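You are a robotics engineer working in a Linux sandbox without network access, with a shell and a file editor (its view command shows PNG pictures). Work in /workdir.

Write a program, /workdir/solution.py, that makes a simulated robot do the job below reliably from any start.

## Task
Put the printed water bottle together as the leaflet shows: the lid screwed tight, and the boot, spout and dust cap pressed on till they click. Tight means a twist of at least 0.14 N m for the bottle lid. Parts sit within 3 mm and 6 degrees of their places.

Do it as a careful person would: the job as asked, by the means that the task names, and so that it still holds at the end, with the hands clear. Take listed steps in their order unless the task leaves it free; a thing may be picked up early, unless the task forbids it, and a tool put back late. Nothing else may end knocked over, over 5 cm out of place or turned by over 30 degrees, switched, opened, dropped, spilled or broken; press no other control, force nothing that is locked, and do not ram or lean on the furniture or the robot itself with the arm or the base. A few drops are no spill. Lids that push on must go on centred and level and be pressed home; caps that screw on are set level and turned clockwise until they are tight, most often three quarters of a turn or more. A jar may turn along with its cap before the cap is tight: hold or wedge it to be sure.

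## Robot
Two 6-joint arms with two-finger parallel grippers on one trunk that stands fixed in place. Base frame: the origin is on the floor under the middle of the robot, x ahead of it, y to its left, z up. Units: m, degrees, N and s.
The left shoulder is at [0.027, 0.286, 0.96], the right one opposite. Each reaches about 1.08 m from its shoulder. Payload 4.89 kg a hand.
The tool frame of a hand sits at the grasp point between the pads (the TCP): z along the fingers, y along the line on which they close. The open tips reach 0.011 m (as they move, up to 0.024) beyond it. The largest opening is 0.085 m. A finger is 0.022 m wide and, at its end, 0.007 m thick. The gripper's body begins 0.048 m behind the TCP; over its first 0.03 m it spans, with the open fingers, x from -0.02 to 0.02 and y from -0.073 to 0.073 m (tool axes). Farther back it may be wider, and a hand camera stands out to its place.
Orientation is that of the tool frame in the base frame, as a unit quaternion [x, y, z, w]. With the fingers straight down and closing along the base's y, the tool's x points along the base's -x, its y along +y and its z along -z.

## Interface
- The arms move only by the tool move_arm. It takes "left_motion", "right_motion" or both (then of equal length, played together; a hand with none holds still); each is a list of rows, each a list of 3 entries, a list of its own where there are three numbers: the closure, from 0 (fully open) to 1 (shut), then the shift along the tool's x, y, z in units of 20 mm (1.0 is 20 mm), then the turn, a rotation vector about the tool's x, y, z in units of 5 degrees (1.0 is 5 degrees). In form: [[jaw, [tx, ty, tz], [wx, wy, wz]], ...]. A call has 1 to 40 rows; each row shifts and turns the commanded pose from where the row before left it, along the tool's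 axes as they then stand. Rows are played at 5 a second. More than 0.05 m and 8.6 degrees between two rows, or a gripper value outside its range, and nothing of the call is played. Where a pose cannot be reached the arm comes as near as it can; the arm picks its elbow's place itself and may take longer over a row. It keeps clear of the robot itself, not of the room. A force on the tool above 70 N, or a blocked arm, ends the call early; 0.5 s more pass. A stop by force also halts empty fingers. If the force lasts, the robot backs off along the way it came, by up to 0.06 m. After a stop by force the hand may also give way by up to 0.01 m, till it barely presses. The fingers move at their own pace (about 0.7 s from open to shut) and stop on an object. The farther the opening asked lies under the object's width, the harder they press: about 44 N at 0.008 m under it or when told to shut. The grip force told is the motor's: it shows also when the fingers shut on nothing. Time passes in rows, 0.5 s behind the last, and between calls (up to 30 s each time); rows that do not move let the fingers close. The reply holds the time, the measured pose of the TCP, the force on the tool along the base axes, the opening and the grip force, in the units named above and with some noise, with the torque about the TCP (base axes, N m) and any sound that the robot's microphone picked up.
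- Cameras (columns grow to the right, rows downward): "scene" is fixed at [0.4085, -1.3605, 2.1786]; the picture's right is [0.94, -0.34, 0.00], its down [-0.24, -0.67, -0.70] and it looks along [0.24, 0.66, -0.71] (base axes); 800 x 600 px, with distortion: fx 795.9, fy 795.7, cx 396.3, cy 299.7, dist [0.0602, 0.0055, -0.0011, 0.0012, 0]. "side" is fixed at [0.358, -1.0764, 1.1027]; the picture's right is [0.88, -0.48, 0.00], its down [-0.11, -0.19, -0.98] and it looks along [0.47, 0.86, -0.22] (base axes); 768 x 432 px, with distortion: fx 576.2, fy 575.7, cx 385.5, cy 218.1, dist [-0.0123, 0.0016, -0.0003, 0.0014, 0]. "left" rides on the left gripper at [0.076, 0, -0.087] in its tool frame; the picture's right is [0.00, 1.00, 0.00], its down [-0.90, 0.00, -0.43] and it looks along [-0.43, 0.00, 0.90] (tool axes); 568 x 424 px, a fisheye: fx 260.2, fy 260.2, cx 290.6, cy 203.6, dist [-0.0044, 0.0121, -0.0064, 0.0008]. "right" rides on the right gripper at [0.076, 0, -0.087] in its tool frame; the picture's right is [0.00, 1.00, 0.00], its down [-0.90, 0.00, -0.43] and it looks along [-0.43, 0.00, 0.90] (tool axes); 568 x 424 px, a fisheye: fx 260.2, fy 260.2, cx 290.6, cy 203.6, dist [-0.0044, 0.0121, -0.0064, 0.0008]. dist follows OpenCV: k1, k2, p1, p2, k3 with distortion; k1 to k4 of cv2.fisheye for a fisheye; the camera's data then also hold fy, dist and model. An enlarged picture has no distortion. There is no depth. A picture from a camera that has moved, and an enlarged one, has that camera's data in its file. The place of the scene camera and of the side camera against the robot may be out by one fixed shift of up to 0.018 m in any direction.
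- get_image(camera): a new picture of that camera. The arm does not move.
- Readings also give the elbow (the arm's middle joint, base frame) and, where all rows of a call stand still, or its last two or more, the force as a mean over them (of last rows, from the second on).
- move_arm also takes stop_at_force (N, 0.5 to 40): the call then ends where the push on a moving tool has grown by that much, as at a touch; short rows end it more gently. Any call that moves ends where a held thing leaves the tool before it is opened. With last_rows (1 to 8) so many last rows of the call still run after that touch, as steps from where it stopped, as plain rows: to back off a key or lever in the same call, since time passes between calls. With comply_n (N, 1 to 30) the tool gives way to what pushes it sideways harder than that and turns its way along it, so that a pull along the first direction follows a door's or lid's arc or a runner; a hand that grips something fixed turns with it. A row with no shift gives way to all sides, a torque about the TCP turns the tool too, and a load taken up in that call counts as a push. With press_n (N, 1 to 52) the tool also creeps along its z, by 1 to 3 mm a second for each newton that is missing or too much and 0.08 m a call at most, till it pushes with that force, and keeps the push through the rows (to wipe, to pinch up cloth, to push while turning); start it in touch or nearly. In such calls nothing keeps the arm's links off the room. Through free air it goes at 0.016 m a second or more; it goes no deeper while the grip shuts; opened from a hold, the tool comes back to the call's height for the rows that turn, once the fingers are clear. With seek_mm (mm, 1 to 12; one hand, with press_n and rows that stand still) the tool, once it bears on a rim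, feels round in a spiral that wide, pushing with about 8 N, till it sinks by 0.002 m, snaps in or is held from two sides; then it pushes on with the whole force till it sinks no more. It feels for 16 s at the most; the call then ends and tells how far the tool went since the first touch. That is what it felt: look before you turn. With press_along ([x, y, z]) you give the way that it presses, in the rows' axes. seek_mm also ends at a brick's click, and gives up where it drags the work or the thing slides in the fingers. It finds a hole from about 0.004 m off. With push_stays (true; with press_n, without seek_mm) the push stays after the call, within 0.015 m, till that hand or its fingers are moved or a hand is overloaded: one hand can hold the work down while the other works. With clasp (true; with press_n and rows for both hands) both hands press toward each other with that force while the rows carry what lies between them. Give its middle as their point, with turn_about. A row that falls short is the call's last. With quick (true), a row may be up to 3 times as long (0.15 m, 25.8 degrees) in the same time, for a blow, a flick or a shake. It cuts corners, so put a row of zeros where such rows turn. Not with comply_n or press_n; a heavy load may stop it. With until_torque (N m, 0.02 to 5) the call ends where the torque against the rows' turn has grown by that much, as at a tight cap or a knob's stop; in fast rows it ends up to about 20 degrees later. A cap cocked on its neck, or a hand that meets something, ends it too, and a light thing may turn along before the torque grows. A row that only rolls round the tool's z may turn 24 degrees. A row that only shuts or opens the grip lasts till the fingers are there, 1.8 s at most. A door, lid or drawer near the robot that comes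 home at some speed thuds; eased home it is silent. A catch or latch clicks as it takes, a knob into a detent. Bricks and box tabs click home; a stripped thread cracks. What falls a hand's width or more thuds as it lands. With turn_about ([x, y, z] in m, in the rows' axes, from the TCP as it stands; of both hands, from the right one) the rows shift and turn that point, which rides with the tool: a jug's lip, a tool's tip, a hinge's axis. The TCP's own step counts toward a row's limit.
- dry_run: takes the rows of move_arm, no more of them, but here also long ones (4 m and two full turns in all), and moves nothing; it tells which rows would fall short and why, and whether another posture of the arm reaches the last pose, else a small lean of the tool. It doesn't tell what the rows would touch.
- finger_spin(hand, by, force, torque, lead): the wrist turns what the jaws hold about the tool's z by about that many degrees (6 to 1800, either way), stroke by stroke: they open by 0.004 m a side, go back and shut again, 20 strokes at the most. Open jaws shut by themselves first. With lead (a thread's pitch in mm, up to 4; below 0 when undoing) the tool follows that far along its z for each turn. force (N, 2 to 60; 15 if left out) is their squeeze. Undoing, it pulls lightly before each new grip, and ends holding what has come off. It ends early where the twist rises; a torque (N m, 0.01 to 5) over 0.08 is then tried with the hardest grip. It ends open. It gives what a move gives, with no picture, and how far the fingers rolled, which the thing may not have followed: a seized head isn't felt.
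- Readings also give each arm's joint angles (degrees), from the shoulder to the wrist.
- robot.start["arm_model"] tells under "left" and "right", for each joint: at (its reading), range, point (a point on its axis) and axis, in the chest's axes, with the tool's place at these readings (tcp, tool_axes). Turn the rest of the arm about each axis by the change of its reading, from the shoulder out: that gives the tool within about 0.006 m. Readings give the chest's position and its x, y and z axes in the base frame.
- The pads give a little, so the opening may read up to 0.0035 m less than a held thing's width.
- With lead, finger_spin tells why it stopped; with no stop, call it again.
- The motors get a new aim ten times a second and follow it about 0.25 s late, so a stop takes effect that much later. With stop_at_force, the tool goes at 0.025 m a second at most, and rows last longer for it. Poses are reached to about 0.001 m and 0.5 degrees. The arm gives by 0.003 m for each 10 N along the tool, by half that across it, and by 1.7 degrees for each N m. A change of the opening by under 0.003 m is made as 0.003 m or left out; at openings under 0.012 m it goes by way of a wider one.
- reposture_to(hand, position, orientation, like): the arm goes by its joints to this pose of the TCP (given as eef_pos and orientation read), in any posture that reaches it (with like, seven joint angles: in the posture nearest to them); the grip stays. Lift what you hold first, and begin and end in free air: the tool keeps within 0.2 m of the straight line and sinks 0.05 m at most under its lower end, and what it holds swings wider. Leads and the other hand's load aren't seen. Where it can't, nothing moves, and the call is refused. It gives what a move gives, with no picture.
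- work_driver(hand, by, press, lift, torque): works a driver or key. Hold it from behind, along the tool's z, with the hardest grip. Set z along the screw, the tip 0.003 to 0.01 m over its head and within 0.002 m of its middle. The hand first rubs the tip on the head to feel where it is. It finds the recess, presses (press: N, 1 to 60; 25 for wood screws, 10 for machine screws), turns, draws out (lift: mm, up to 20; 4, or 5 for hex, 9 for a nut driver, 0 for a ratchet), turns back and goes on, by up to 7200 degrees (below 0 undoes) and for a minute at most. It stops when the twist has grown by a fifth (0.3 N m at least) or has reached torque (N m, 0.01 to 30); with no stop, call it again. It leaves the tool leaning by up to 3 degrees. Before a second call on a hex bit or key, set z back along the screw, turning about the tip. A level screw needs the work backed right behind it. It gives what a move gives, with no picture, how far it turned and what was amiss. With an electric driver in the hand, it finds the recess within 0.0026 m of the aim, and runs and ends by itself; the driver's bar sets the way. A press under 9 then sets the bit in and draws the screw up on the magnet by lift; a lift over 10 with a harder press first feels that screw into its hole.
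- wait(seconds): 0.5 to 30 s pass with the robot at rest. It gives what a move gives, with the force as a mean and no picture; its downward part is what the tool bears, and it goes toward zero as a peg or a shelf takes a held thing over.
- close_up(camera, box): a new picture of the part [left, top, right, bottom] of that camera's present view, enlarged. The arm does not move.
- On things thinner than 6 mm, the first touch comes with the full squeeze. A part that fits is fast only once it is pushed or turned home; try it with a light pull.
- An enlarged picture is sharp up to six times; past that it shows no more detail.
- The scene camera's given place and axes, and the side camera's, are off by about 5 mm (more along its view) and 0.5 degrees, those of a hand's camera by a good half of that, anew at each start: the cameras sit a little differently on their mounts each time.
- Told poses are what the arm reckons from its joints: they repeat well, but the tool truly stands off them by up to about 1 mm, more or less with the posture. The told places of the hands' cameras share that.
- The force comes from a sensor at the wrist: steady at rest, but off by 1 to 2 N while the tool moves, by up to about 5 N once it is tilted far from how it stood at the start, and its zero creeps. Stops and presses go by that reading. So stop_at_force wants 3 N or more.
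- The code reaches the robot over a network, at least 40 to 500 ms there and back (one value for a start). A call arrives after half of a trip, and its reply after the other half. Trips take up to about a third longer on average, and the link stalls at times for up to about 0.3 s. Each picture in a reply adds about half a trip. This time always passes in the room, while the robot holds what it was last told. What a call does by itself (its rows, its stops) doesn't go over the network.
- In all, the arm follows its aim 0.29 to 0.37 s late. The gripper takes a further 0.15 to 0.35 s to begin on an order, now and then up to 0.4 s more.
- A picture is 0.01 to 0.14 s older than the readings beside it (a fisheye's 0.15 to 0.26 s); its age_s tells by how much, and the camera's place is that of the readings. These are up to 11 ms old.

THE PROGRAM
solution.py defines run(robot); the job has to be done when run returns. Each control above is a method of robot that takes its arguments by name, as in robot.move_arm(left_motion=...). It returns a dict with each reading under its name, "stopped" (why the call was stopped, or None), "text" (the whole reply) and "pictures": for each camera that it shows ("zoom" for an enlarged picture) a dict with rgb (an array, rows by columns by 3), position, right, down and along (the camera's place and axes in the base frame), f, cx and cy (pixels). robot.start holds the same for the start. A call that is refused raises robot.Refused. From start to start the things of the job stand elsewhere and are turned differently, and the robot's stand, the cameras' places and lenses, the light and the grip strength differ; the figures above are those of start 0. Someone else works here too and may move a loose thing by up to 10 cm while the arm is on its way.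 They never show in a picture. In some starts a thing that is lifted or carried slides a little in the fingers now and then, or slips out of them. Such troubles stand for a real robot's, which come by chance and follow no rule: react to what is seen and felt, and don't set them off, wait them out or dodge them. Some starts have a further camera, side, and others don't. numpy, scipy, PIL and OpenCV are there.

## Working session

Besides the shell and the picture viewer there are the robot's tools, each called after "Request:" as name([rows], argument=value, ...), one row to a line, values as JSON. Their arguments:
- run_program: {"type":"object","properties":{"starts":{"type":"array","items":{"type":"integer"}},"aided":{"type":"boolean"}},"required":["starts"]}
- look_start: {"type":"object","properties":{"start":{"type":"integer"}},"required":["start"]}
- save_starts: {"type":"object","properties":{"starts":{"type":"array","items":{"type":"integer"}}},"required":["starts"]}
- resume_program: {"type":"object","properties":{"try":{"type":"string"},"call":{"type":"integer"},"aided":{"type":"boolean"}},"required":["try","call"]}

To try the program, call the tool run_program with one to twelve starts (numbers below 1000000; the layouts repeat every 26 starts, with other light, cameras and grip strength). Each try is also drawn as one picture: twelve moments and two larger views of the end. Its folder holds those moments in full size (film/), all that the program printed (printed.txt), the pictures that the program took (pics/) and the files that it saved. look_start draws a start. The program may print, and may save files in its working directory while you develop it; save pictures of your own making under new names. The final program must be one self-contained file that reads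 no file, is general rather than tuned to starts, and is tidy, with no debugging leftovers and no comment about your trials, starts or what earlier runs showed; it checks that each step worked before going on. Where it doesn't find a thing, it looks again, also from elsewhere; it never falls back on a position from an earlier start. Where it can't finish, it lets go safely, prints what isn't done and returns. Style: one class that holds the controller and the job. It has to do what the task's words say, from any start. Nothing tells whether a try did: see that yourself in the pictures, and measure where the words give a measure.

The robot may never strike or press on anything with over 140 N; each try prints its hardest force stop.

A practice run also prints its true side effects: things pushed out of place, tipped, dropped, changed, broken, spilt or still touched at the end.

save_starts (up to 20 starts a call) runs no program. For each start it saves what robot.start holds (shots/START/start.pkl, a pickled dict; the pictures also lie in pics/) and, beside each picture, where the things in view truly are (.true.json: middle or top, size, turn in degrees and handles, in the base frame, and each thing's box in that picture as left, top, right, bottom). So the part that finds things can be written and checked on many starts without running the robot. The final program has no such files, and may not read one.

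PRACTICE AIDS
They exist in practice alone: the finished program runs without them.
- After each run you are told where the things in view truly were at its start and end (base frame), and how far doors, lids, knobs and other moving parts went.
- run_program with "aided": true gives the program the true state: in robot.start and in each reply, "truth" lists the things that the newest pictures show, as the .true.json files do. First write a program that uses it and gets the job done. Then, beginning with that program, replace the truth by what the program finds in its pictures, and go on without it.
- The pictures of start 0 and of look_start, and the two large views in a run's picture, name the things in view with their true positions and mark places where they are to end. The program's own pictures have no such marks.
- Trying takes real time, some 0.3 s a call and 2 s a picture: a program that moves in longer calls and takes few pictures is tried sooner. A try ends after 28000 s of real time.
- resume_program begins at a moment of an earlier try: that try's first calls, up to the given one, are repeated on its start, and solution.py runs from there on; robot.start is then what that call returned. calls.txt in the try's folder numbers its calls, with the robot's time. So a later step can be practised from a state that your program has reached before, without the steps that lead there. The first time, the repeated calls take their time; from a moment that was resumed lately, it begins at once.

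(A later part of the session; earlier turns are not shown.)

```bash
cd /workdir; cat src/a_geometry.py src/b_parts.py
```

```text
"""Puts the printed water bottle together, in the order of its leaflet.

Every part is a body of revolution. The hand cameras find it by its colour and measure it by
fitting its outline. A part is gripped upright (after being stood up, if need be), measured in
the hand, brought over its seat, lowered by touch and then pressed or screwed home.
"""
from functools import lru_cache
from types import SimpleNamespace as Rec

import cv2
import numpy as np
from scipy.spatial.transform import Rotation

MM = 0.001
AHEAD, LEFT, UP = np.eye(3)
STILL = np.zeros(3)


# ---------------------------------------------------------------- geometry

def unit(v):
    v = np.asarray(v, float)
    return v / np.maximum(np.linalg.norm(v, axis=-1, keepdims=True), 1e-12)


def length(v):
    return np.linalg.norm(v, axis=-1)


def flat(v):
    return v * np.array([1.0, 1.0, 0.0])


def ramp(x, zero, one):
    return np.clip((x - zero) / (one - zero), 0, 1)


def turn(vector):
    """The matrix of a rotation vector in radians."""
    return cv2.Rodrigues(np.asarray(vector, float))[0]


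def turn_vector(matrix):
    return Rotation.from_matrix(matrix).as_rotvec()


def heading(degrees):
    radians = np.radians(degrees)
    return np.stack([np.cos(radians), np.sin(radians), 0 * radians], -1)


def frame(z, x=None):
    """Axes with the given z, and with x as near to the given one as can be."""
    z = unit(z)
    if x is None:
        x = np.eye(3)[np.argmin(np.abs(z))]
    x = unit(x - z * (x @ z))
    return np.column_stack([x, np.cross(z, x), z])


def down(yaw):
    """The tool's axes with the fingers straight down and the camera toward this heading."""
    return frame(-UP, heading(yaw))


def angle(a, b):
    return np.degrees(np.arccos(np.clip(unit(a) @ unit(b), -1, 1)))


def angle_about(axis, a, b):
    """The turn about the axis, in radians, that takes a to b."""
    return np.arctan2(axis @ np.cross(a, b), a @ b - (axis @ a) * (axis @ b))


def changed(record, **fields):
    return Rec(**{**vars(record), **fields})


# ---------------------------------------------------------------- the parts

def shape(name, colour, patch, *corners):
    """A body of revolution, from the corners (radius, height in mm) of its section.

    patch is about how much of its colour shows, in square mm.
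    """
    section = np.array(corners + corners[:1]) * MM
    radius, height = section.max(0)
    return Rec(name=name, colour=colour, patch=patch * MM ** 2, section=section, radius=radius, girth=radius,
               height=height)


def cylinder(name, radius, height):
    return shape(name, None, 0, (0, 0), (radius, 0), (radius, height), (0, height))


BOOT = shape("boot", "teal", 3400, (0, 0), (29.9, 0), (31.44, 2.2), (31.44, 18.7), (30.8, 19.8), (29.4, 19.8),
             (28.3, 17.5), (28.3, 3.8), (0, 3.8))
BOTTLE = shape("bottle", "print", 150, (0, 0), (26.1, 0), (28.16, 3.7), (28.4, 98), (27.1, 99.7), (22.3, 99.7),
               (22.3, 119), (19.56, 123.75), (19.56, 10), (0, 10))
LOOP = shape("carry loop", "orange", 1200, (23.3, 0), (27.6, 0), (27.6, 8.06), (23.3, 8.06))
RING = shape("sealing ring", "yellow", 700, (24, 0), (26.2, 0), (27.04, 1), (27.04, 4.2), (26.2, 5.2), (24, 5.2),
             (23.1, 4.2), (23.1, 1))
LID = shape("lid", "teal", 2800, (23.1, 0), (27.35, 0), (27.38, 15.2), (26.47, 16.2), (21, 16.2), (21, 19.2),
            (20, 20.2), (9, 20.2), (9, 26.2), (8, 27.2), (5.5, 27.2), (4.4, 26.2), (4.4, 13.15), (23.1, 13.15))
STRAW = shape("straw", "green", 600, (2.5, 0), (3.6, 0), (3.6, 118), (6.95, 118), (6.95, 121), (3.55, 121),
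              (3.55, 135), (2.5, 135))
SPOUT = shape("spout", "orange", 700, (9.5, 0), (13.45, 0), (13.41, 13.24), (8, 17.1), (7.2, 29.1), (5.5, 31.15),
              (1.95, 31.15), (1.95, 24), (9.5, 12))
CAP = shape("dust cap", "blue", 2200, (0, 0), (23.9, 0), (23.9, 34.6), (22.2, 40.4), (17.3, 43.5), (0, 43.5))
MOUTH = shape("bottle's mouth", "dark", 0, (0, 123.6), (19.56, 123.6), (19.56, 123.75), (0, 123.75))
PARTS = (BOOT, BOTTLE, LOOP, RING, LID, STRAW, SPOUT, CAP)
CLICKING = (BOTTLE, SPOUT, CAP)
LOOP.girth = 55 * MM                            # with its eye
EYE_OUT, EYE_RADIUS = 40 * MM, 11.7 * MM
PITCH = 4 * MM
BOARD = 8 * MM
BLOCK = cylinder("straw block", 25, 44)
TOTE = cylinder("tote", 10000, 70)              # these two are so wide that they stand for walls
LEAFLET = cylinder("leaflet", 10000, 300)


def seating(part, on, seat, rim, entered):
    """Where a part goes: the part that guides it, and heights of its bottom over the bench in mm.

    It is home at seat, begins to be guided at rim, and has found its way in once under entered.
    """
    part.on, part.seat, part.rim, part.entered = on, seat * MM, rim * MM, entered * MM


seating(BOOT, None, 0, 0, 0)
seating(BOTTLE, BOOT, 4, 20, 12)
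seating(MOUTH, BOOT, 4, 20, 12)
seating(LOOP, MOUTH, 104, 128, 122)
seating(RING, MOUTH, 112, 128, 130)
seating(LID, MOUTH, 117, 128, 126.7)
seating(STRAW, LID, 26, 144, 120)
seating(SPOUT, LID, 137, 144, 146)
seating(CAP, LID, 133, 137, 139)


def grips(height, depths, width, opening, ask, tilts, wall=0):
    """Ways to hold a part at this height of it, all in mm.

    The fingertips reach one of the depths beyond that place, and the fingers lean against the
    part's axis by one of the tilts (degrees). wall is the radius of a wall that is pinched.
    """
    ways = []
    for tilt in tilts:
        axis = turn(-LEFT * np.radians(tilt)) @ -UP
        for rank, depth in enumerate(depths):
            for aside in {wall, -wall}:
                base = UP * tip_reach(width * MM) + (LEFT * aside - UP * depth - axis * height) * MM
                ways.append(Rec(base=base, axis=axis, tilt=tilt, rank=rank, width=width * MM, opening=opening * MM,
                                ask=ask * MM))
    return ways


def tip_reach(width):
    """How far the fingertips reach beyond the TCP at this opening."""
    return np.sqrt(0.057 ** 2 - (width / 2 - 0.006) ** 2) - 0.0326


ANY_TILT = range(-135, 136, 15)
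BOOT.grips = grips(15, (7,), 3.5, 28, 0, (0, 10, -10, 20, -20), wall=29.3) + grips(10, (4,), 62, 82, 52, (120, 135))
BOTTLE.grips = grips(112, (10,), 44.6, 66, 34, (0,)) + grips(85, (16, 10, 5), 56.5, 78, 46, set(ANY_TILT) - {0})
LOOP.grips = grips(5, (3.8, 2.4), 55, 70, 51.5, (0, 8, -8, 20, -20))
RING.grips = grips(3.5, (2.2, 1), 6, 20, 0, (0, 8, -8, 20, -20), wall=23.7)
LID.grips = grips(10, (6, 4, 1.5), 55, 72, 45, ANY_TILT)
STRAW.grips = grips(128, (6,), 7, 24, 0, (0,)) + [
    grip for tilt, depth in ((-60, -1.5), (-75, 1.5), (-90, 3.5))
    for grip in grips(70, (depth, depth - 1.5), 7, 24, 0, (tilt,))]
SPOUT.grips = grips(8, (5.5, 3.5, 1), 26.8, 42, 16, ANY_TILT)
CAP.grips = grips(20, (12, 7, 2), 47, 64, 41, ANY_TILT)

# How much a pixel has each colour, from the logs of green/red and blue/green against the bench's.
COLOURS = {
    "teal": lambda a, b: ramp(a, 0.35, 0.75) * ramp(b, -0.5, -0.25) * ramp(b, 0.5, 0.3),
    "orange": lambda a, b: ramp(a, -0.3, -0.55) * ramp(b, -0.3, -0.6),
    "yellow": lambda a, b: ramp(b, -0.6, -1.0) * ramp(a, -0.5, -0.35) * ramp(a, 0.3, 0.1),
    "green": lambda a, b: ramp(a, 0.2, 0.5) * ramp(b, -0.2, -0.45),
    "blue": lambda a, b: ramp(a, 0.05, 0.2) * ramp(a, 0.7, 0.5) * ramp(b, -0.2, -0.05) * ramp(b - a, 0.1, 0),
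    "print": lambda a, b: ramp(a, 0.15, 0.3) * ramp(b, -0.02, 0.08),
    "wood": lambda a, b: ramp(a, -0.03, -0.1) * ramp(a, -0.6, -0.45) * ramp(b, -0.1, -0.2),
    "dark": lambda a, b: 0 * a,
}
# Weights of the logs of red, green and blue that set off grey and see-through parts from what lies behind them.
TINTS = {"print": (0, 0, 3), "dark": (0, -1.2, 0), "green": (-2, 4, -2), "blue": (-4, 0, 4)}


def pose_of(part, base, axis=UP):
    """A part with the middle of its bottom at base."""
    return Rec(part=part, base=base, axis=axis, middle=base + axis * part.height / 2)


def from_tool(pose, place, axes):
    return pose_of(pose.part, place + axes @ pose.base, axes @ pose.axis)


def tool_pose(held, base, axis, side):
    """Where the tool is when what it holds lies at base along axis, with the fingers closing along side."""
    axes = frame(axis, side) @ frame(held.axis, LEFT).T
    return base - axes @ held.base, axes


def half_height(part, axis):
    """About how high the middle of a part lies above what it rests on."""
    return abs(axis[2]) * part.height / 2 + np.hypot(*axis[:2]) * part.radius


def lowest(pose):
    radii, heights = pose.part.section.T
    return pose.base[2] + (heights * pose.axis[2] - radii * np.hypot(*pose.axis[:2])).min()


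def distance(pose, points):
    """At least how far the points lie from a part; below 0 inside it."""
    along = (points - pose.middle) @ pose.axis
    across = np.sqrt(np.maximum(((points - pose.middle) ** 2).sum(1) - along ** 2, 0))
    return np.maximum(across - pose.part.girth, np.abs(along) - pose.part.height / 2)


def skin(pose):
    """Points on the cylinder round a part."""
    around = heading(np.arange(0, 360, 20)) @ frame(pose.axis).T * pose.part.girth
    heights = np.linspace(0, pose.part.height, int(pose.part.height / 0.015) + 2)
    return (pose.base + heights[:, None, None] * pose.axis + around).reshape(-1, 3)
```

```bash
cd /workdir; cat src/c_sight.py src/d_arms.py
```

```text
# ---------------------------------------------------------------- seeing

MOUNT_PLAY = np.repeat([3 * MM, np.radians(0.3)], 3)


def corrected(view, fix):
    """The view after a small shift and turn of its camera, both along the tool's axes."""
    return changed(view, eye=view.eye + view.tool @ fix[:3], axes=turn(view.tool @ fix[3:]) @ view.axes)


def project(view, points):
    q = (points - view.eye) @ view.axes
    return q[..., :2] / np.maximum(q[..., 2:], MM) * view.f + view.centre


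def on_plane(view, pixel, z):
    """Where the ray through a pixel meets the level plane at height z."""
    ray = view.axes @ np.append((pixel - view.centre) / view.f, 1)
    return view.eye + ray * (z - view.eye[2]) / min(ray[2], -0.05)


def pick(image, pixels, outside=0):
    """The image's values at the nearest pixels."""
    columns, rows = np.moveaxis(np.round(pixels).astype(int), -1, 0)
    inside = (columns >= 0) & (rows >= 0) & (columns < image.shape[1]) & (rows < image.shape[0])
    return np.where(inside, image[rows * inside, columns * inside], outside)


def colour_maps(view, colour):
    """How much each pixel has a colour, and the tint that goes with it."""
    if colour not in view.maps:
        red, green, blue = np.moveaxis(view.logs, 2, 0)
        tint = np.clip(view.logs @ TINTS.get(colour, STILL), -1.5, 3)
        view.maps[colour] = np.dstack([COLOURS[colour](green - red, blue - green), tint]).astype(np.float32)
    return view.maps[colour]


def colour_map(view, colour):
    return colour_maps(view, colour)[..., 0]


def cast(section, eye, rays):
    """The distance along each ray to a body of revolution, all in the body's own frame."""
    (r0, z0), (r1, z1) = section[:-1].T, section[1:].T
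    z1 = np.where(np.abs(z1 - z0) < 1e-6, z0 + 1e-6, z1)
    slope = (r1 - r0) / (z1 - z0)
    rise = rays[:, 2:]
    radius, growth = r0 + slope * (eye[2] - z0), slope * rise
    a = (rays[:, :2] ** 2).sum(1, keepdims=True) - growth ** 2
    b = rays[:, :2] @ eye[:2, None] - radius * growth
    c = eye[:2] @ eye[:2] - radius ** 2
    with np.errstate(invalid="ignore", divide="ignore"):
        root = np.sqrt(b * b - a * c)
        far = np.stack([(-b - root) / a, (-b + root) / a])
        share = (eye[2] + far * rise - z0) / (z1 - z0)
        return np.where((far > 0) & (share >= 0) & (share <= 1), far, np.inf).min((0, 2))


def outline(part, base, axis, view, gap):
    """Points, a gap apart, on the edges that the view shows of a part whose bottom is at base.

    With each comes the direction across the edge, and whether it lies on the silhouette.
    """
    axes, section = frame(axis), part.section
    eye = (view.eye - base) @ axes
    steps = np.diff(section, axis=0)
    normals = unit(steps[:, ::-1] * [1, -1])
    away, bearing = max(np.hypot(*eye[:2]), 1e-6), np.arctan2(eye[1], eye[0])
    found = []
    for corner, step, before, after in zip(section, steps, np.roll(normals, 1, 0), normals):
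        radius, z = corner
        if radius > 0:
            phi = np.linspace(0, 2 * np.pi, int(2 * np.pi * radius / gap) + 4, endpoint=False)
            sight = np.column_stack([away * np.cos(phi - bearing) - radius, np.full(len(phi), eye[2] - z)])
            facing = (sight @ before > 0).astype(int) + (sight @ after > 0)
            convex = before[0] * after[1] > before[1] * after[0]
            found += [(p, *corner, *(before + after), 0, 0, 1)
                      for p in phi[((facing == 1) & convex) | ((facing == 2) & (before @ after < 0.6))]]
        if after[0] > 0.05:
            cosine = (radius - after[1] / after[0] * (eye[2] - z)) / away
            count = min(int(length(step) / gap + 0.5), 28) * (abs(cosine) < 1)
            found += [(bearing + side * np.arccos(cosine), *(corner + step * (i + 0.5) / count), *after, *step, 0)
                      for i in range(count) for side in (-1, 1)]
    found = np.array(found)
    radial = heading(np.degrees(found[:, 0]))
    points, out, along = (radial * found[:, [i]] + UP * found[:, [i + 1]] for i in (1, 3, 5))
    sight = points + 0.05 * MM * unit(out) - eye
    across = unit(np.cross(along + np.cross(UP, radial) * found[:, [7]], sight))
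    across *= np.where((across * out).sum(1, keepdims=True) < 0, -1, 1)
    seen = cast(section, eye, unit(sight)) > length(sight) - 0.3 * MM
    points, across = points[seen], across[seen]
    rim = np.isinf(cast(section, eye, unit(points + 0.25 * MM * across - eye)))
    return Rec(points=base + points @ axes.T, across=across @ axes.T, rim=rim, height=points[:, 2])


def hidden(points, view, thing):
    axes, sight = frame(thing.axis), points - view.eye
    return cast(thing.part.section, (view.eye - thing.base) @ axes, unit(sight) @ axes) < length(sight) - MM


def match(part, base, axis, view, reach, gap):
    """Looks for the edge in the picture that belongs to each point of a part's outline.

    Gives the points, the directions across their edges, how far off the edges lie that way
    (within reach, in m), and how clear they are, from 0 to 1.
    """
    line = outline(part, base, axis, view, gap)
    pixels = project(view, line.points)
    keep = pick(view.open, pixels, False)
    for thing in view.things:
        if thing.part is not part:
            keep &= ~hidden(line.points, view, thing)
    points, across, rim, pixels = line.points[keep], line.across[keep], line.rim[keep], pixels[keep]
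    if not len(points):
        return Rec(points=points, across=across, rim=rim, off=np.zeros(0), clear=np.zeros(0))
    pixel = length(base + axis * part.height / 2 - view.eye) / view.f
    step = max(pixel, reach / 24)
    count = max(2, int(reach / step + 0.5))
    stride = (project(view, points + step * across) - pixels)[:, None]
    places = pixels[:, None] + np.arange(-count - 4, count + 5)[:, None] * stride
    aside = unit(stride[..., ::-1] * [1, -1]) * np.clip(gap / pixel / 3, 1, 4)
    places = np.concatenate([places - aside, places, places + aside]).astype(np.float32)

    def strips(image):
        values = cv2.remap(image, places[..., 0], places[..., 1], cv2.INTER_LINEAR, borderMode=cv2.BORDER_REPLICATE)
        return values.reshape(3, len(points), places.shape[1], -1).mean(0)

    light, tone = strips(view.image), strips(colour_maps(view, part.colour))
    slope = length(light[:, 5:-3] - light[:, 3:-5]) / (length(light[:, 4:-4]) + 30)
    drop = np.clip((tone[:, :-8] + tone[:, 2:-6] - tone[:, 6:-2] - tone[:, 8:]).max(2) / 1.2, 0, 1)
    by_colour = rim & ((line.height[keep] < 0.1) | (part is not BOTTLE))
    clear = ramp(slope, 0.015, 0.07) * np.where(by_colour[:, None], drop, 1)
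    left, middle, right = slope[:, :-2], slope[:, 1:-1], slope[:, 2:]
    spots = np.arange(1 - count, count) + np.clip((left - right) / np.minimum(2 * (left + right) - 4 * middle, -1e-6), -0.5, 0.5)
    clear = clear[:, 1:-1] * ((middle >= left) & (middle >= right))
    best = np.arange(len(points)), np.argmax(clear * (1 + middle) * np.exp(-(spots / count) ** 2), 1)
    return Rec(points=points, across=across, rim=rim, off=spots[best] * step, clear=clear[best])


def solve(rows, offs, weights, stiffness, drift, scale):
    """The robust least-squares step for rows @ step = offs, on springs that have drifted so far."""
    step = np.zeros(len(stiffness))
    for soft in (4 * scale, 2 * scale, scale, scale):
        weighed = rows.T * weights / (1 + ((rows @ step - offs) / soft) ** 2) ** 2
        step = np.linalg.solve(weighed @ rows + np.diag(stiffness), weighed @ offs - stiffness * drift)
    return step


def fit(part, base, axis, views, reaches, gap=2 * MM, give=(0.02, 0.02, 0.02, 30), loose=False):
    """Moves a part till its outline lies on the edges in the views.

    The reaches (mm) are those of the successive searches. Springs hold the part near the pose given:
    give is how far it may be expected to move along x, y and z (m) and to tilt (degrees). With loose,
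    the error of the camera's mount is fitted too.
    """
    axes, first = frame(axis), base + axis * part.height / 2
    middle, drift = first, np.zeros(11)
    spread = np.array([*give[:3], *np.radians([give[3]] * 2), *(MOUNT_PLAY * (1 if loose else 1e-3))])
    for reach in np.array(reaches) * MM:
        found = []
        for view in (corrected(view, drift[5:]) for view in views):
            edges = match(part, middle - axis * part.height / 2, axis, view, reach, gap)
            rows = np.hstack([edges.across, np.cross(edges.points - middle, edges.across) @ axes[:, :2],
                              -edges.across @ view.tool, np.cross(view.eye - edges.points, edges.across) @ view.tool])
            found.append((rows, edges.rim, edges.off, edges.clear))
        rows, rim, off, clear = map(np.concatenate, zip(*found))
        weights = clear * np.where(rim, 1, 0.05 if reach > 2.5 * MM else 0.5)
        drift = drift + solve(rows, off, weights, (0.4 * reach / spread) ** 2, drift, reach / 4)
        middle, axis = first + drift[:3], turn(axes[:, :2] @ drift[3:5]) @ axes[:, 2]
    hit = clear * (np.abs(off) < 0.5 * reach)
    return Rec(part=part, base=middle - axis * part.height / 2, axis=axis, middle=middle, fix=drift[5:],
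               share=hit[rim].sum() / (rim.sum() + 5), score=((hit - 0.45) * np.where(rim, 1, 0.5)).sum() * gap)


def best_of(poses):
    return max(poses, key=lambda pose: pose.score)


def patches(part, views, table):
    """Patches of a part's colour and of about its size, the likeliest first, as (view, pixel, place)."""
    found, slack = [], np.log(8 if part is BOTTLE else 3.5)
    for view in views:
        mask = (colour_map(view, part.colour) > 0.5) & view.open
        mask = cv2.morphologyEx(mask.astype(np.uint8), cv2.MORPH_CLOSE, np.ones((5, 5)))
        _, _, stats, pixels = cv2.connectedComponentsWithStats(mask)
        for area, pixel in zip(stats[1:, cv2.CC_STAT_AREA], pixels[1:]):
            place = on_plane(view, pixel, table + 0.008 + part.height / 2)
            misfit = abs(np.log(area * (length(place - view.eye) / view.f) ** 2 / part.patch))
            if misfit < slack:
                found.append((misfit + angle(place - view.eye, -UP) / 40, view, pixel, place))
    return [entry[1:] for entry in sorted(found, key=lambda entry: entry[0])]


def identify(part, view, pixel, views, table):
    """The pose of a part that best explains the patch at this pixel of a view."""
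    lying = 16 if part.height > 0.1 else 8
    axes = [UP, *heading(np.arange(lying) * 360 / lying)]
    if part in (BOOT, LID, SPOUT, CAP):
        axes += [-UP, *unit(UP + 0.4 * heading(np.arange(4) * 90))]
    size, tries = max(part.radius, part.height / 3) / MM, []
    for axis in axes:
        middle = on_plane(view, pixel, table + 0.006 + half_height(part, axis))
        tries.append(fit(part, middle - axis * part.height / 2, axis, views, (0.7 * size, 0.5 * size, 8, 5, 3), 5 * MM,
                         give=(0.05, 0.05, 0.01, 25)))
    tries.sort(key=lambda pose: -pose.score)
    return best_of(fit(part, pose.base, pose.axis, views, (5, 3, 2, 2)) for pose in tries[:4])


def candidates(part, views, level, most):
    """Poses at which the views may show a part that rests at about this level, the likeliest first."""
    places, poses = [], []
    for view, pixel, place in patches(part, views, level):
        if len(places) < most and all(length(place - other) > 0.035 for other in places):
            places.append(place)
            near = [other for other in views if other.hand == view.hand and pick(other.open, project(other, place))]
            near.sort(key=lambda other: length(other.eye - place))
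            pose = identify(part, view, pixel, near[:2] or [view], level)
            pose.share *= 1 if -0.015 < lowest(pose) - level < 0.035 else 0.5
            poses.append(pose)
    return sorted(poses, key=lambda pose: -pose.share)


def eye_heading(loop, views):
    """The direction in which the eye of the carry loop stands out."""
    around = heading(np.arange(0, 360, 5)) @ frame(loop.axis).T
    points = loop.middle + around[:, None] * EYE_OUT + around[::4] * EYE_RADIUS
    return around[np.argmax(sum(pick(colour_map(view, LOOP.colour), project(view, points)).sum(1) for view in views))]


# ---------------------------------------------------------------- the arms

WIDE = 0.085                                    # the largest opening


def read_arm(start, name):
    """An arm's joints and its camera's mount and lens, from what the robot tells at the start."""
    model, shot = start["arm_model"][name], start["pictures"][name]
    chest, axes = np.array(start["chest position"]), np.array(start["chest axes"])
    used = np.any(model["axis"], 1)
    arm = Rec(name=name, used=used, at=np.radians(model["at"])[used], range=np.radians(model["range"])[used],
              point=chest + np.array(model["point"])[used] @ axes, axis=unit(np.array(model["axis"])[used] @ axes),
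              tcp=chest + np.array(model["tcp"]) @ axes,
              tool=frame(np.array(model["tool_axes"][2]) @ axes, np.array(model["tool_axes"][0]) @ axes),
              opening=WIDE, fix=np.zeros(6), calibrated=False, white=None, f=shot["f"], centre=np.array([shot["cx"], shot["cy"]]),
              size=shot["rgb"].shape[1::-1])
    arm.wrist = arm.point[4] + arm.axis[4] * ((arm.tcp - arm.point[4]) @ arm.axis[4])
    arm.eye = (np.array(shot["position"]) - arm.tcp) @ arm.tool
    arm.mount = arm.tool.T @ frame(shot["along"], np.array(shot["right"]))
    return arm


def forward(arm, joints):
    """The tool's place and axes, and the places of the joints, at these joint angles."""
    axes, shift, places = np.eye(3), STILL, []
    for point, axis, change in zip(arm.point, arm.axis, joints - arm.at):
        places.append(axes @ point + shift)
        axes = axes @ turn(axis * change)
        shift = places[-1] - axes @ point
    return axes @ arm.tcp + shift, axes @ arm.tool, np.array(places)


def inverse(arm, place, axes):
    """Joint angles for a pose, with the elbow up and the wrist as at the start; None if out of reach."""
    point, axis = arm.point, arm.axis
    whole = axes @ arm.tool.T
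    wrist = place + whole @ (arm.wrist - arm.tcp)
    out, was = flat(wrist - point[0]), flat(arm.wrist - point[0])
    aside = was @ axis[1]
    if length(out) < 2 * abs(aside) or abs(unit(np.cross(out, UP)) @ axes[:, 2]) > 0.8:
        return None
    q0 = angle_about(axis[0], unit(was - aside * axis[1]) * np.sqrt(out @ out - aside ** 2) + aside * axis[1], out)
    back = turn(-axis[0] * q0)
    wrist, whole = point[0] + back @ (wrist - point[0]), back @ whole
    second = unit(np.cross(axis[1], whole @ axis[5])) * np.sign(np.cross(axis[1], axis[5]) @ axis[4])
    pitch = angle_about(axis[1], axis[4], second)
    plane = np.eye(3) - np.outer(axis[1], axis[1])
    goal = plane @ (wrist - turn(axis[1] * pitch) @ (arm.wrist - point[3]) - point[1])
    upper, fore = plane @ (point[2] - point[1]), plane @ (point[3] - point[2])
    bend = (goal @ goal - upper @ upper - fore @ fore) / (2 * length(upper) * length(fore))
    if abs(bend) > 1:
        return None
    q2 = np.arccos(bend) - angle_about(axis[1], upper, fore)
    q1 = angle_about(axis[1], upper + turn(axis[1] * q2) @ fore, goal)
    whole = turn(-axis[1] * pitch) @ whole
    q4 = angle_about(axis[4], axis[5], whole @ axis[5])
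    q5 = angle_about(axis[5], axis[4], turn(-axis[4] * q4) @ whole @ axis[4])
    joints = arm.at + [q0, q1, q2 * (axis[2] @ axis[1]), (pitch - q1 - q2) * (axis[3] @ axis[1]), q4, q5]
    middle, half = arm.range.mean(1), np.diff(arm.range)[:, 0] / 2
    joints = (joints - middle + np.pi) % (2 * np.pi) - np.pi + middle
    return joints if np.all(np.abs(joints - middle) < half - np.radians([3, 3, 10, 3, 3, 3])) else None


def rows_between(poses):
    """The shifts and turns, along the tool's own axes, that lead through the poses."""
    return [((b[0] - a[0]) @ a[1], turn_vector(a[1].T @ b[1])) for a, b in zip(poses, poses[1:])]


def joint_path(arm, start, goal):
    """Joint angles from after the start to the goal, each at most a row from the one before."""
    count = 1
    while True:
        path = np.linspace(start, goal, count + 1)
        rows = rows_between([forward(arm, joints) for joints in path])
        worst = max(max(length(shift) / 0.044, length(swing) / np.radians(8)) for shift, swing in rows)
        if worst <= 1:
            return list(path[1:]) if worst > 0.01 else []
        count = max(count + 1, int(count * worst))


def box_points(low, high, gap):
    sides = [np.linspace(a, b, int(abs(b - a) / gap) + 2) for a, b in zip(low, high)]
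    return np.stack(np.meshgrid(*sides), -1).reshape(-1, 3) * MM


@lru_cache(None)
def hand_boxes(opening):
    """Points that fill the boxes round a hand at this opening (mm): fingers, palm, camera and wrist."""
    tip, y = tip_reach(opening * MM) / MM, opening / 2
    finger = [box_points((-11, y, tip - 38), (11, y + 7.5, tip), 8),
              box_points((-14, y + 3, tip - 44), (14, y + 15, tip - 6), 10),
              box_points((-20, y + 5, -48), (20, y + 27, tip - 32), 14)]
    return [*finger, *(box * [1, -1, 1] for box in finger), box_points((-20, -73, -80), (20, 73, -48), 16),
            box_points((35, -24, -130), (100, 24, -68), 18), box_points((-45, -45, -200), (38, 45, -78), 24)]


def hand_points(opening):
    return np.vstack(hand_boxes(round(opening / MM)))
```

```bash
cd /workdir; sed -n 1,380p src/e_job.py
```

```text
# ---------------------------------------------------------------- the job

CELL = 4 * MM                                   # of the map of the bench
CELLS = np.stack(np.meshgrid(np.arange(0.5, 1.15, CELL), np.arange(-0.85, 0.7, CELL), [0]), -1)[:, :, 0]
WORK_SPOT = np.array([0.75, 0, 0])              # both arms reach about here from all sides
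SAFE = 0.195                                    # nothing loose stands this high on the bench
STAND_OFF = 0.055
PUSHES = (14, 26, 37, 49)                       # N
TWIST = 0.35                                    # N m; the lid is tight from 0.14 on
PECKS = np.array([(0, 0), (2, 0), (-2, 0), (0, 1.8), (0, -1.8), (4, 0), (-4, 0)]) * MM


class Assembler:
    """The controller of the two arms, and the job.

    A step that fails raises RuntimeError; the part is then looked for anew and tried again.
    """

    def __init__(self, robot):
        self.robot, self.state = robot, robot.start
        self.arms = [read_arm(robot.start, name) for name in ("left", "right")]
        self.table = 0.74                       # a bench's usual height, till this one is measured
        self.boards = self.seen = np.zeros(CELLS.shape[:2], bool)
        self.edge = np.zeros(3)                 # how far out the parts lie; the tote and the leaflet stand beyond
        self.blocks = []                        # the straw's stand
        self.guesses = {}                       # by name, where each loose part may be, the likeliest first
        self.mounted, self.foot = [], None      # the parts that are together, and where they stand
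        self.held = self.grip = None            # the part in the hand, in the tool's frame, and how it is held
        self.clicks, self.tight = 0, False      # how many parts have clicked home, and whether the lid is tight
        self.forced = False                     # whether the present part has had the full push
        self.doubt = 0                          # how much chance goes into the choice of a grip
        self.random = np.random.default_rng(0)

    # ------------------------------------------------------------ moving

    def call(self, control, **arguments):
        """Works a control of the robot, and listens for parts that click home or pop off."""
        try:
            reply = getattr(self.robot, control)(**arguments)
        except self.robot.Refused as refusal:
            raise RuntimeError(f"the robot refused a move ({refusal})") from None
        heard = str(reply.get("heard"))
        self.clicks += heard.count("snap") - heard.count("pop")
        return reply

    def reading(self, name):
        return np.array(self.state[f"{self.arm.name}_{name}"])

    def pose(self):
        return self.reading("eef_pos"), Rotation.from_quat(self.reading("orientation")).as_matrix()

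    def joints(self):
        return np.radians(self.reading("joint angles"))[self.arm.used]

    def play(self, rows, rest=0, **options):
        """Plays shifts and turns, then rows at rest. Tells why they were stopped, if they were."""
        jaw = float(np.clip(1 - self.arm.opening / WIDE, 0, 1))
        rows = [[jaw, (shift / 0.02).tolist(), (np.degrees(swing) / 5).tolist()]
                for shift, swing in rows + [(STILL, STILL)] * rest]
        for first in range(0, len(rows), 40):
            self.state = self.call("move_arm", **{self.arm.name + "_motion": rows[first:first + 40]}, **options)
            stopped = self.state["stopped"] or ""
            if self.held and ("left the tool" in stopped or self.reading("width") < self.grip.ask + MM):
                self.note_slip()
            if stopped:
                return stopped
        return None

    def note_slip(self):
        """Expects the part under the hand, on the stack or the bench, and ends the step."""
        pose, self.held = from_tool(self.held, *self.pose()), None
        part, below = pose.part, flat(pose.middle) + UP * self.table
        self.guesses[part.name] = [pose_of(part, below)]
        if self.mounted and length(below - self.foot) < 0.03:
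            self.guesses[part.name].insert(0, pose_of(part, self.foot + UP * part.seat))
        raise RuntimeError(f"the {part.name} slipped out of the fingers")

    def set_jaws(self, opening):
        self.arm.opening = opening
        self.play([], rest=1)

    def line(self, place, axes, step=0.03, **options):
        start, start_axes = self.pose()
        swing = turn_vector(start_axes.T @ axes)
        count = int(max(length(place - start) / step, length(swing) / np.radians(8))) + 1
        poses = [(start + (place - start) * share, start_axes @ turn(swing * share))
                 for share in np.linspace(0, 1, count + 1)]
        return self.play(rows_between(poses), **options)

    def settle(self, place, axes):
        """Brings the tool to a pose close by, as exactly as the joints allow."""
        for _ in range(3):
            if length(flat(place - self.pose()[0])) < 0.35 * MM:
                break
            self.line(place, axes, rest=1)

    def feel(self, place, axes, step=0.002):
        """Goes toward a pose till a second touch bears out the first. Tells whether the tool met something."""
        for _ in range(4):
            before = self.pose()[0]
            if not self.line(place, axes, step, stop_at_force=4):
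                return False
            if length(self.pose()[0] - before) < 1.2 * MM:
                break
        return True

    def back_off(self, far=STAND_OFF):
        place, axes = self.pose()
        self.line(*self.within_reach(place - axes[:, 2] * far, axes))

    def within_reach(self, place, axes):
        """The pose, drawn toward the shoulder as far as the arm needs."""
        for shift in np.arange(0, 0.3, 0.005):
            nearer = place + unit(flat(self.arm.point[0] - place)) * shift
            if inverse(self.arm, nearer, axes) is not None:
                return nearer, axes
        raise RuntimeError("a place is out of reach")

    def homeward(self, place):
        """The heading from a place to the shoulder."""
        return np.degrees(np.arctan2(*(self.arm.point[0] - place)[1::-1]))

    def stack(self):
        return [pose_of(part, self.foot + UP * part.seat) for part in self.mounted]

    def things(self, but=None):
        """All that the hand has to keep clear of."""
        corner = flat(self.edge) + UP * self.table
        walls = [pose_of(TOTE, corner + LEFT * (0.05 + TOTE.radius)),
                 pose_of(LEAFLET, corner + AHEAD * (0.1 + LEAFLET.radius))] if self.edge.any() else []
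        loose = [poses[0] for poses in self.guesses.values() if poses]
        return [thing for thing in walls + self.blocks + self.stack() + loose if thing.part is not but]

    def gaps(self, joints, body, things):
        """How far the wrist and the points of a body on the tool stay above the bench, and from the things."""
        place, axes, places = forward(self.arm, joints)
        points = np.vstack([place + body @ axes.T, places[3:]])
        bulk = np.append(np.zeros(len(body)), [0.06] * 3)
        floor = self.table + BOARD * pick(self.boards, (points - CELLS[0, 0])[:, :2] / CELL)
        return (points[:, 2] - bulk - floor).min(), min([1] + [(distance(t, points) - bulk).min() for t in things])

    def route(self, place, axes, low):
        """A clear way to a pose, high over everything or else as low as can be.

        Gives the poses that lead to above the place, those that lead down to it, and whether the way is tight.
        """
        body = np.vstack([hand_points(self.arm.opening), *([skin(self.held)] if self.held else [])])
        ends = [(end, tool, end[2] + (body @ tool[2]).min()) for end, tool in (self.pose(), (place, axes))]
        things, routes, goal = self.things(), [], inverse(self.arm, place, axes)
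        if goal is None:
            raise RuntimeError("a place is out of reach")
        for height in (0.04, 0.08, 0.12, 0.16, 0.2) if low else (SAFE, SAFE + 0.05):
            level = max(self.table + height, ends[0][2] if self.held else 0)
            up, over = (inverse(self.arm, *self.within_reach(end + UP * max(0, level - bottom), tool))
                        for end, tool, bottom in ends)
            across = joint_path(self.arm, self.joints(), up) + joint_path(self.arm, up, over)
            path = across + joint_path(self.arm, over, goal) or [goal]
            gaps = np.array([min(self.gaps(joints, body, things)) for joints in path])
            routes.append((((1 - np.minimum(gaps / 0.03, 1)) ** 2).sum() + 2 * height, gaps.min(), path, len(across)))
            if gaps.min() > 0.03:
                break
        _, gap, path, count = min(routes, key=lambda route: route[0])
        poses = [forward(self.arm, joints)[:2] for joints in path[:-1]] + [(place, axes)]
        return poses[:count], poses[count:], gap <= 0

    def travel(self, place, axes, low=False, may_land=False):
        """Goes to a pose, feeling its way where it is tight and as it comes down. Tells whether it landed early."""
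        across, descent, tight = self.route(place, axes, low or bool(self.held))
        if across and self.play(rows_between([self.pose(), *across]), rest=0 if descent else 2,
                                **({"stop_at_force": 8} if tight else {})):
            raise RuntimeError("the arm met something on its way")
        landed = descent and self.play(rows_between([self.pose(), *descent]), rest=2, stop_at_force=8)
        if length(self.pose()[0] - place) > 0.01 and not (landed and may_land):
            raise RuntimeError("the arm didn't get to its place")
        return landed

    def park(self):
        self.arm.opening = WIDE
        self.travel(np.array([0.5, 1.2 * self.arm.point[0, 1], self.table + 0.3]), down(180))

    def use(self, arm):
        if arm is not self.arm:
            self.park()
            self.arm = arm

    def other_arm(self):
        return self.arms[self.arm is self.arms[0]]

    # ------------------------------------------------------------ looking

    def snap(self, target, radius):
        """An enlarged view round a place, from the hand's camera."""
        arm, (place, axes) = self.arm, self.pose()
        ray = ((target - place) @ axes - arm.eye) @ arm.mount
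        spot = arm.centre + arm.f * unit(ray[:2]) * np.arctan2(length(ray[:2]), ray[2])
        spot = np.clip(spot, 20, np.array(arm.size) - 20)
        half = max(47, arm.f * np.arcsin(min(0.7, radius / length(ray))))
        box = np.round([*np.maximum(spot - half, 0), *np.minimum(spot + half, arm.size)]).astype(int)
        shot = self.call("close_up", camera=arm.name, box=box.tolist())["pictures"]["zoom"]
        image = cv2.GaussianBlur(shot["rgb"].astype(np.float32), (0, 0), 0.9)
        if arm.white is None:
            arm.white = np.median(image.reshape(-1, 3), 0)
        view = corrected(Rec(hand=arm.name, place=place, tool=axes, eye=np.array(shot["position"]),
                             axes=frame(shot["along"], np.array(shot["right"])), f=shot["f"],
                             centre=np.array([shot["cx"], shot["cy"]]), image=image, maps={},
                             logs=np.log(image / arm.white + 0.04), things=self.blocks + self.stack()), arm.fix)
        mask = np.pad(np.ones(np.subtract(image.shape[:2], 12), np.uint8), 6)
        for points in hand_boxes(round(self.reading("width") / MM))[:7]:
            corners = np.clip(project(view, place + points @ axes.T), -9999, 9999).astype(np.int32)
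            cv2.fillConvexPoly(mask, cv2.convexHull(corners), 0)
        view.open = mask > 0
        return view

    def survey(self, parts):
        """Looks over the whole bench with both hands, maps the boards and notes where the parts may be."""
        views, x = [], 0.8 - 0.07 * self.random.random() * min(self.doubt, 1)
        for arm in (self.arm, self.other_arm()):
            self.use(arm)
            arm.opening = WIDE
            for y in (0.06, 0.24, 0.42) if arm.name == "left" else (-0.08, -0.26, -0.44, -0.62):
                self.travel(np.array([x, y, self.table + 0.3]), down(180))
                views.append(self.snap(np.array([x, y, self.table]), 0.2))
        pixels = [project(view, CELLS + UP * (self.table + BOARD / 2)) for view in views]
        seen = sum(pick(view.open, spots) for view, spots in zip(views, pixels))
        wood = sum(pick(colour_map(view, "wood") * view.open, spots) for view, spots in zip(views, pixels))
        wood = cv2.morphologyEx((wood > 0.4 * seen).astype(np.uint8), cv2.MORPH_OPEN, np.ones((5, 5)))
        self.seen, self.boards = seen > 0, cv2.dilate(wood, np.ones((3, 3))) > 0
        found = [pose for part in parts for pose in candidates(part, views, self.table, 5) if self.is_likely(pose)]
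        for part in parts:
            self.guesses[part.name] = [
                pose for pose in found if pose.part is part and not any(
                    other.part.colour == part.colour and other.share > pose.share
                    and length(other.middle - pose.middle) < 0.025 for other in found)]
            for pose in self.guesses[part.name][:1]:
                self.edge = np.maximum(self.edge, pose.middle)
                if part is STRAW and pose.axis[2] > 0.9 and not self.on_stack(pose):
                    self.blocks = [pose_of(BLOCK, pose.base)]

    def is_likely(self, pose):
        """Whether a pose seen from afar is worth a closer look, and isn't that of a part already in place."""
        return pose.share > 0.15 and 0.55 < pose.middle[0] < 1.08 and not (self.mounted and self.on_stack(pose))

    def look(self, guess):
        """The exact pose of a part near where it is guessed to be, seen from several sides; None if it isn't there."""
        part, views = guess.part, []
        far = [length(flat(guess.middle - arm.point[0])) - 0.07 * (arm is self.arm and self.on_stack(guess))
               for arm in self.arms]
        self.use(self.arms[np.argmin(far + 0.1 * min(self.doubt, 2) * self.random.random(2))])
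        self.arm.opening = WIDE
        above = flat(guess.middle) + UP * (self.table + SAFE + 0.012)
        starts = [guess, pose_of(part, guess.middle - UP * part.height / 2)][:1 + (2 < angle(guess.axis, UP) < 45)]

        def refined(pose):
            return fit(part, pose.base, pose.axis, views, (8, 5, 3, 2, 1.5, 1.2), 1.5 * MM,
                       loose=not self.arm.calibrated)

        for offset in (-35, 35, 90, -90):
            self.travel(*self.within_reach(above, down(self.homeward(above) + offset)))
            views.append(self.snap(guess.middle, max(part.girth, part.height / 2) + 0.025))
            if len(views) > 1:
                pose = best_of(map(refined, starts))
                if pose.share < 0.75 or angle(pose.axis, UP) > 5:
                    pose = best_of([pose, *map(refined, candidates(part, views, lowest(guess), 2))])
                if pose.share > (0.35 if part is BOTTLE else 0.5):
                    return changed(pose, views=views)
                if not patches(part, views, lowest(guess)):
                    break
        return None

    def look_about(self, guess):
        """Looks for a part where it is guessed to be, and then round that place."""
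        pose = self.look(guess)
        if pose is None:
            for other in candidates(guess.part, [self.snap(guess.middle, 0.2)], lowest(guess), 2):
                if pose is None and self.is_likely(other) and length(other.middle - guess.middle) > 0.012:
                    pose = self.look(other)
        return pose

    def locate(self, part):
        """Finds a part: where it was last seen or put, else anywhere on the bench."""
        for _ in range(4):
            for guess in self.guesses.get(part.name, [])[:3]:
                pose = self.look_about(guess)
                if pose:
                    self.guesses[part.name], self.edge = [pose], np.maximum(self.edge, pose.middle)
                    return pose
            self.survey([part])
            self.doubt += 0.5
        raise LookupError(f"the {part.name} can't be found")

    def choose_work_spot(self):
        """Finds a free place for the job, and feels how high the bench is there."""
        self.table = lowest(self.locate(BOOT))
        spot = self.free_spots(None, WORK_SPOT, self.arms)[0]
        self.arm.opening = 0
        place, axes = spot + UP * tip_reach(0), down(self.homeward(spot))
        self.travel(place + UP * 0.015, axes)
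        if not self.feel(place - UP * 0.02, axes):
            raise RuntimeError("the bench isn't where it seems to be")
        self.table = self.pose()[0][2] - tip_reach(0)
        self.back_off()
        self.foot = flat(self.free_spots(BOOT, WORK_SPOT, self.arms)[0]) + UP * self.table

    def calibrate(self):
        """Measures how the hand's camera sits on its mount, from views all round the boot."""
        views, self.arm.opening = [], WIDE
        for yaw, tilt, height in ((130, 0, 0.05), (70, 20, 0.08), (60, 0, 0.2), (0, 0, 0.05), (-70, -20, 0.08),
                                  (-110, 0, 0.2)):
            axes = down(self.homeward(self.foot) + yaw) @ turn(LEFT * np.radians(tilt))
            self.travel(*self.within_reach(self.foot - axes[:, 2] * height, axes), low=True)
            views.append(self.snap(self.foot + UP * BOOT.height / 2, 0.048))
        boot = fit(BOOT, self.foot, UP, views, (10, 7, 4, 2.5, 1.5, 1, 0.7), 1.5 * MM, (0.05, 0.05, 1e-5, 0.01), True)
        if boot.share < 0.55:
            raise RuntimeError("the boot isn't where it was put")
        self.arm.fix, self.arm.calibrated, self.foot = boot.fix, True, boot.base

    def measure_held(self):
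        """Measures how the part lies in the hand, where it may have slid or swung."""
        part, grip = self.held.part, self.grip
        view = self.snap(from_tool(self.held, *self.pose()).middle, max(part.radius, part.height / 2) + 0.016)
        view = changed(view, eye=(view.eye - view.place) @ view.tool, axes=view.tool.T @ view.axes, things=[])
        pivot, give = UP * (tip_reach(grip.width) - 5 * MM), (3 * MM, MM, 2 * MM)
        starts = [(self.held.base, self.held.axis)]
        starts += [(pivot + swing @ (grip.base - pivot), swing @ grip.axis)
                   for swing in (turn(LEFT * np.radians(degrees)) for degrees in (6, -6, 14, -14, 24, -24))]
        poses = [fit(part, *start, [view], (10, 7, 5, 3, 2, 1.5, 1), 1.5 * MM, (*give, 6)) for start in starts]
        poses += [fit(part, grip.base, grip.axis, [view], (3, 2, 1.5, 1), 1.5 * MM, (*give, tilt)) for tilt in (0.3, 6)]
        pose = max(poses, key=lambda pose: pose.score - MM * min(angle(pose.axis, grip.axis), 8))
        if pose.share > 0.3:
            self.held = pose

    # ------------------------------------------------------------ picking up and putting down

    def free_spots(self, part, near, arms):
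        """Places on the bare bench that these arms reach at ease, the best first."""
        taken = self.boards | ~self.seen
        cells = CELLS + UP * self.table
        for thing in self.things(but=part):
            spread = thing.part.girth + thing.part.height / 2 * length(flat(thing.axis))
            taken |= length(flat(cells - thing.middle)) < spread
        room = cv2.distanceTransform((~taken).astype(np.uint8), cv2.DIST_L2, 5) * CELL
        cost = length(flat(cells - near)) + 10 * np.maximum(0.085 - room, 0) + 10 * np.maximum(0.71 - cells[..., 0], 0)
        cost += 10 * np.maximum(np.max([length(flat(cells - arm.point[0])) for arm in arms], 0) - 0.82, 0)
        if self.mounted:
            cost += 10 * np.maximum(0.17 - length(flat(cells - self.foot)), 0)
        spots = []
        for _ in range(3):
            spots.append(cells[np.unravel_index(np.argmin(cost), cost.shape)])
            cost += length(cells - spots[-1]) < 0.06
        return spots

    def plan_put(self, part, held, opening, spots):
        """How to put a held part down as upright as can be, as (cost, the tool's pose); or None."""
        body = np.vstack([hand_points(opening), hand_points(min(2 * part.radius, opening))])
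        things, plans = self.things(but=part), []
        rights_itself = 0.75 * np.degrees(np.arctan2(part.radius, part.height / 2))
        for lean in (lean for lean in (0, 25, 45, 90) if lean == 90 or lean < rights_itself):
            for rank, spot in enumerate(spots):
                for yaw in range(-150, 180, 30):
                    side = heading(self.homeward(spot) + yaw - 90)
                    axis = turn(side * np.radians(np.copysign(lean, -held.axis[0]))) @ UP
                    base = spot - flat(axis) * part.height / 2
                    base = base + UP * (self.table - lowest(pose_of(part, base, axis)))
                    place, axes = tool_pose(held, base, axis, side)
                    joints = inverse(self.arm, place, axes)
                    if joints is None or inverse(self.arm, place + UP * 0.04 - axes[:, 2] * STAND_OFF, axes) is None:
                        continue
                    above, beside = self.gaps(joints, body, things)
                    if above > 0.5 * MM and beside > 0.01:
                        cost = lean / 25 + (angle(axes[:, 2], -UP) / 60) ** 2 + rank * 0.3 + ramp(beside, 0.04, 0.01)
                        cost += 0.5 * abs(joints[5]) / np.pi - 0.5 * axis @ heading(self.homeward(spot))
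                        plans.append((cost, (place, axes)))
                if plans:
                    return min(plans, key=lambda plan: plan[0])
        return None

    def put_spots(self, pose):
```

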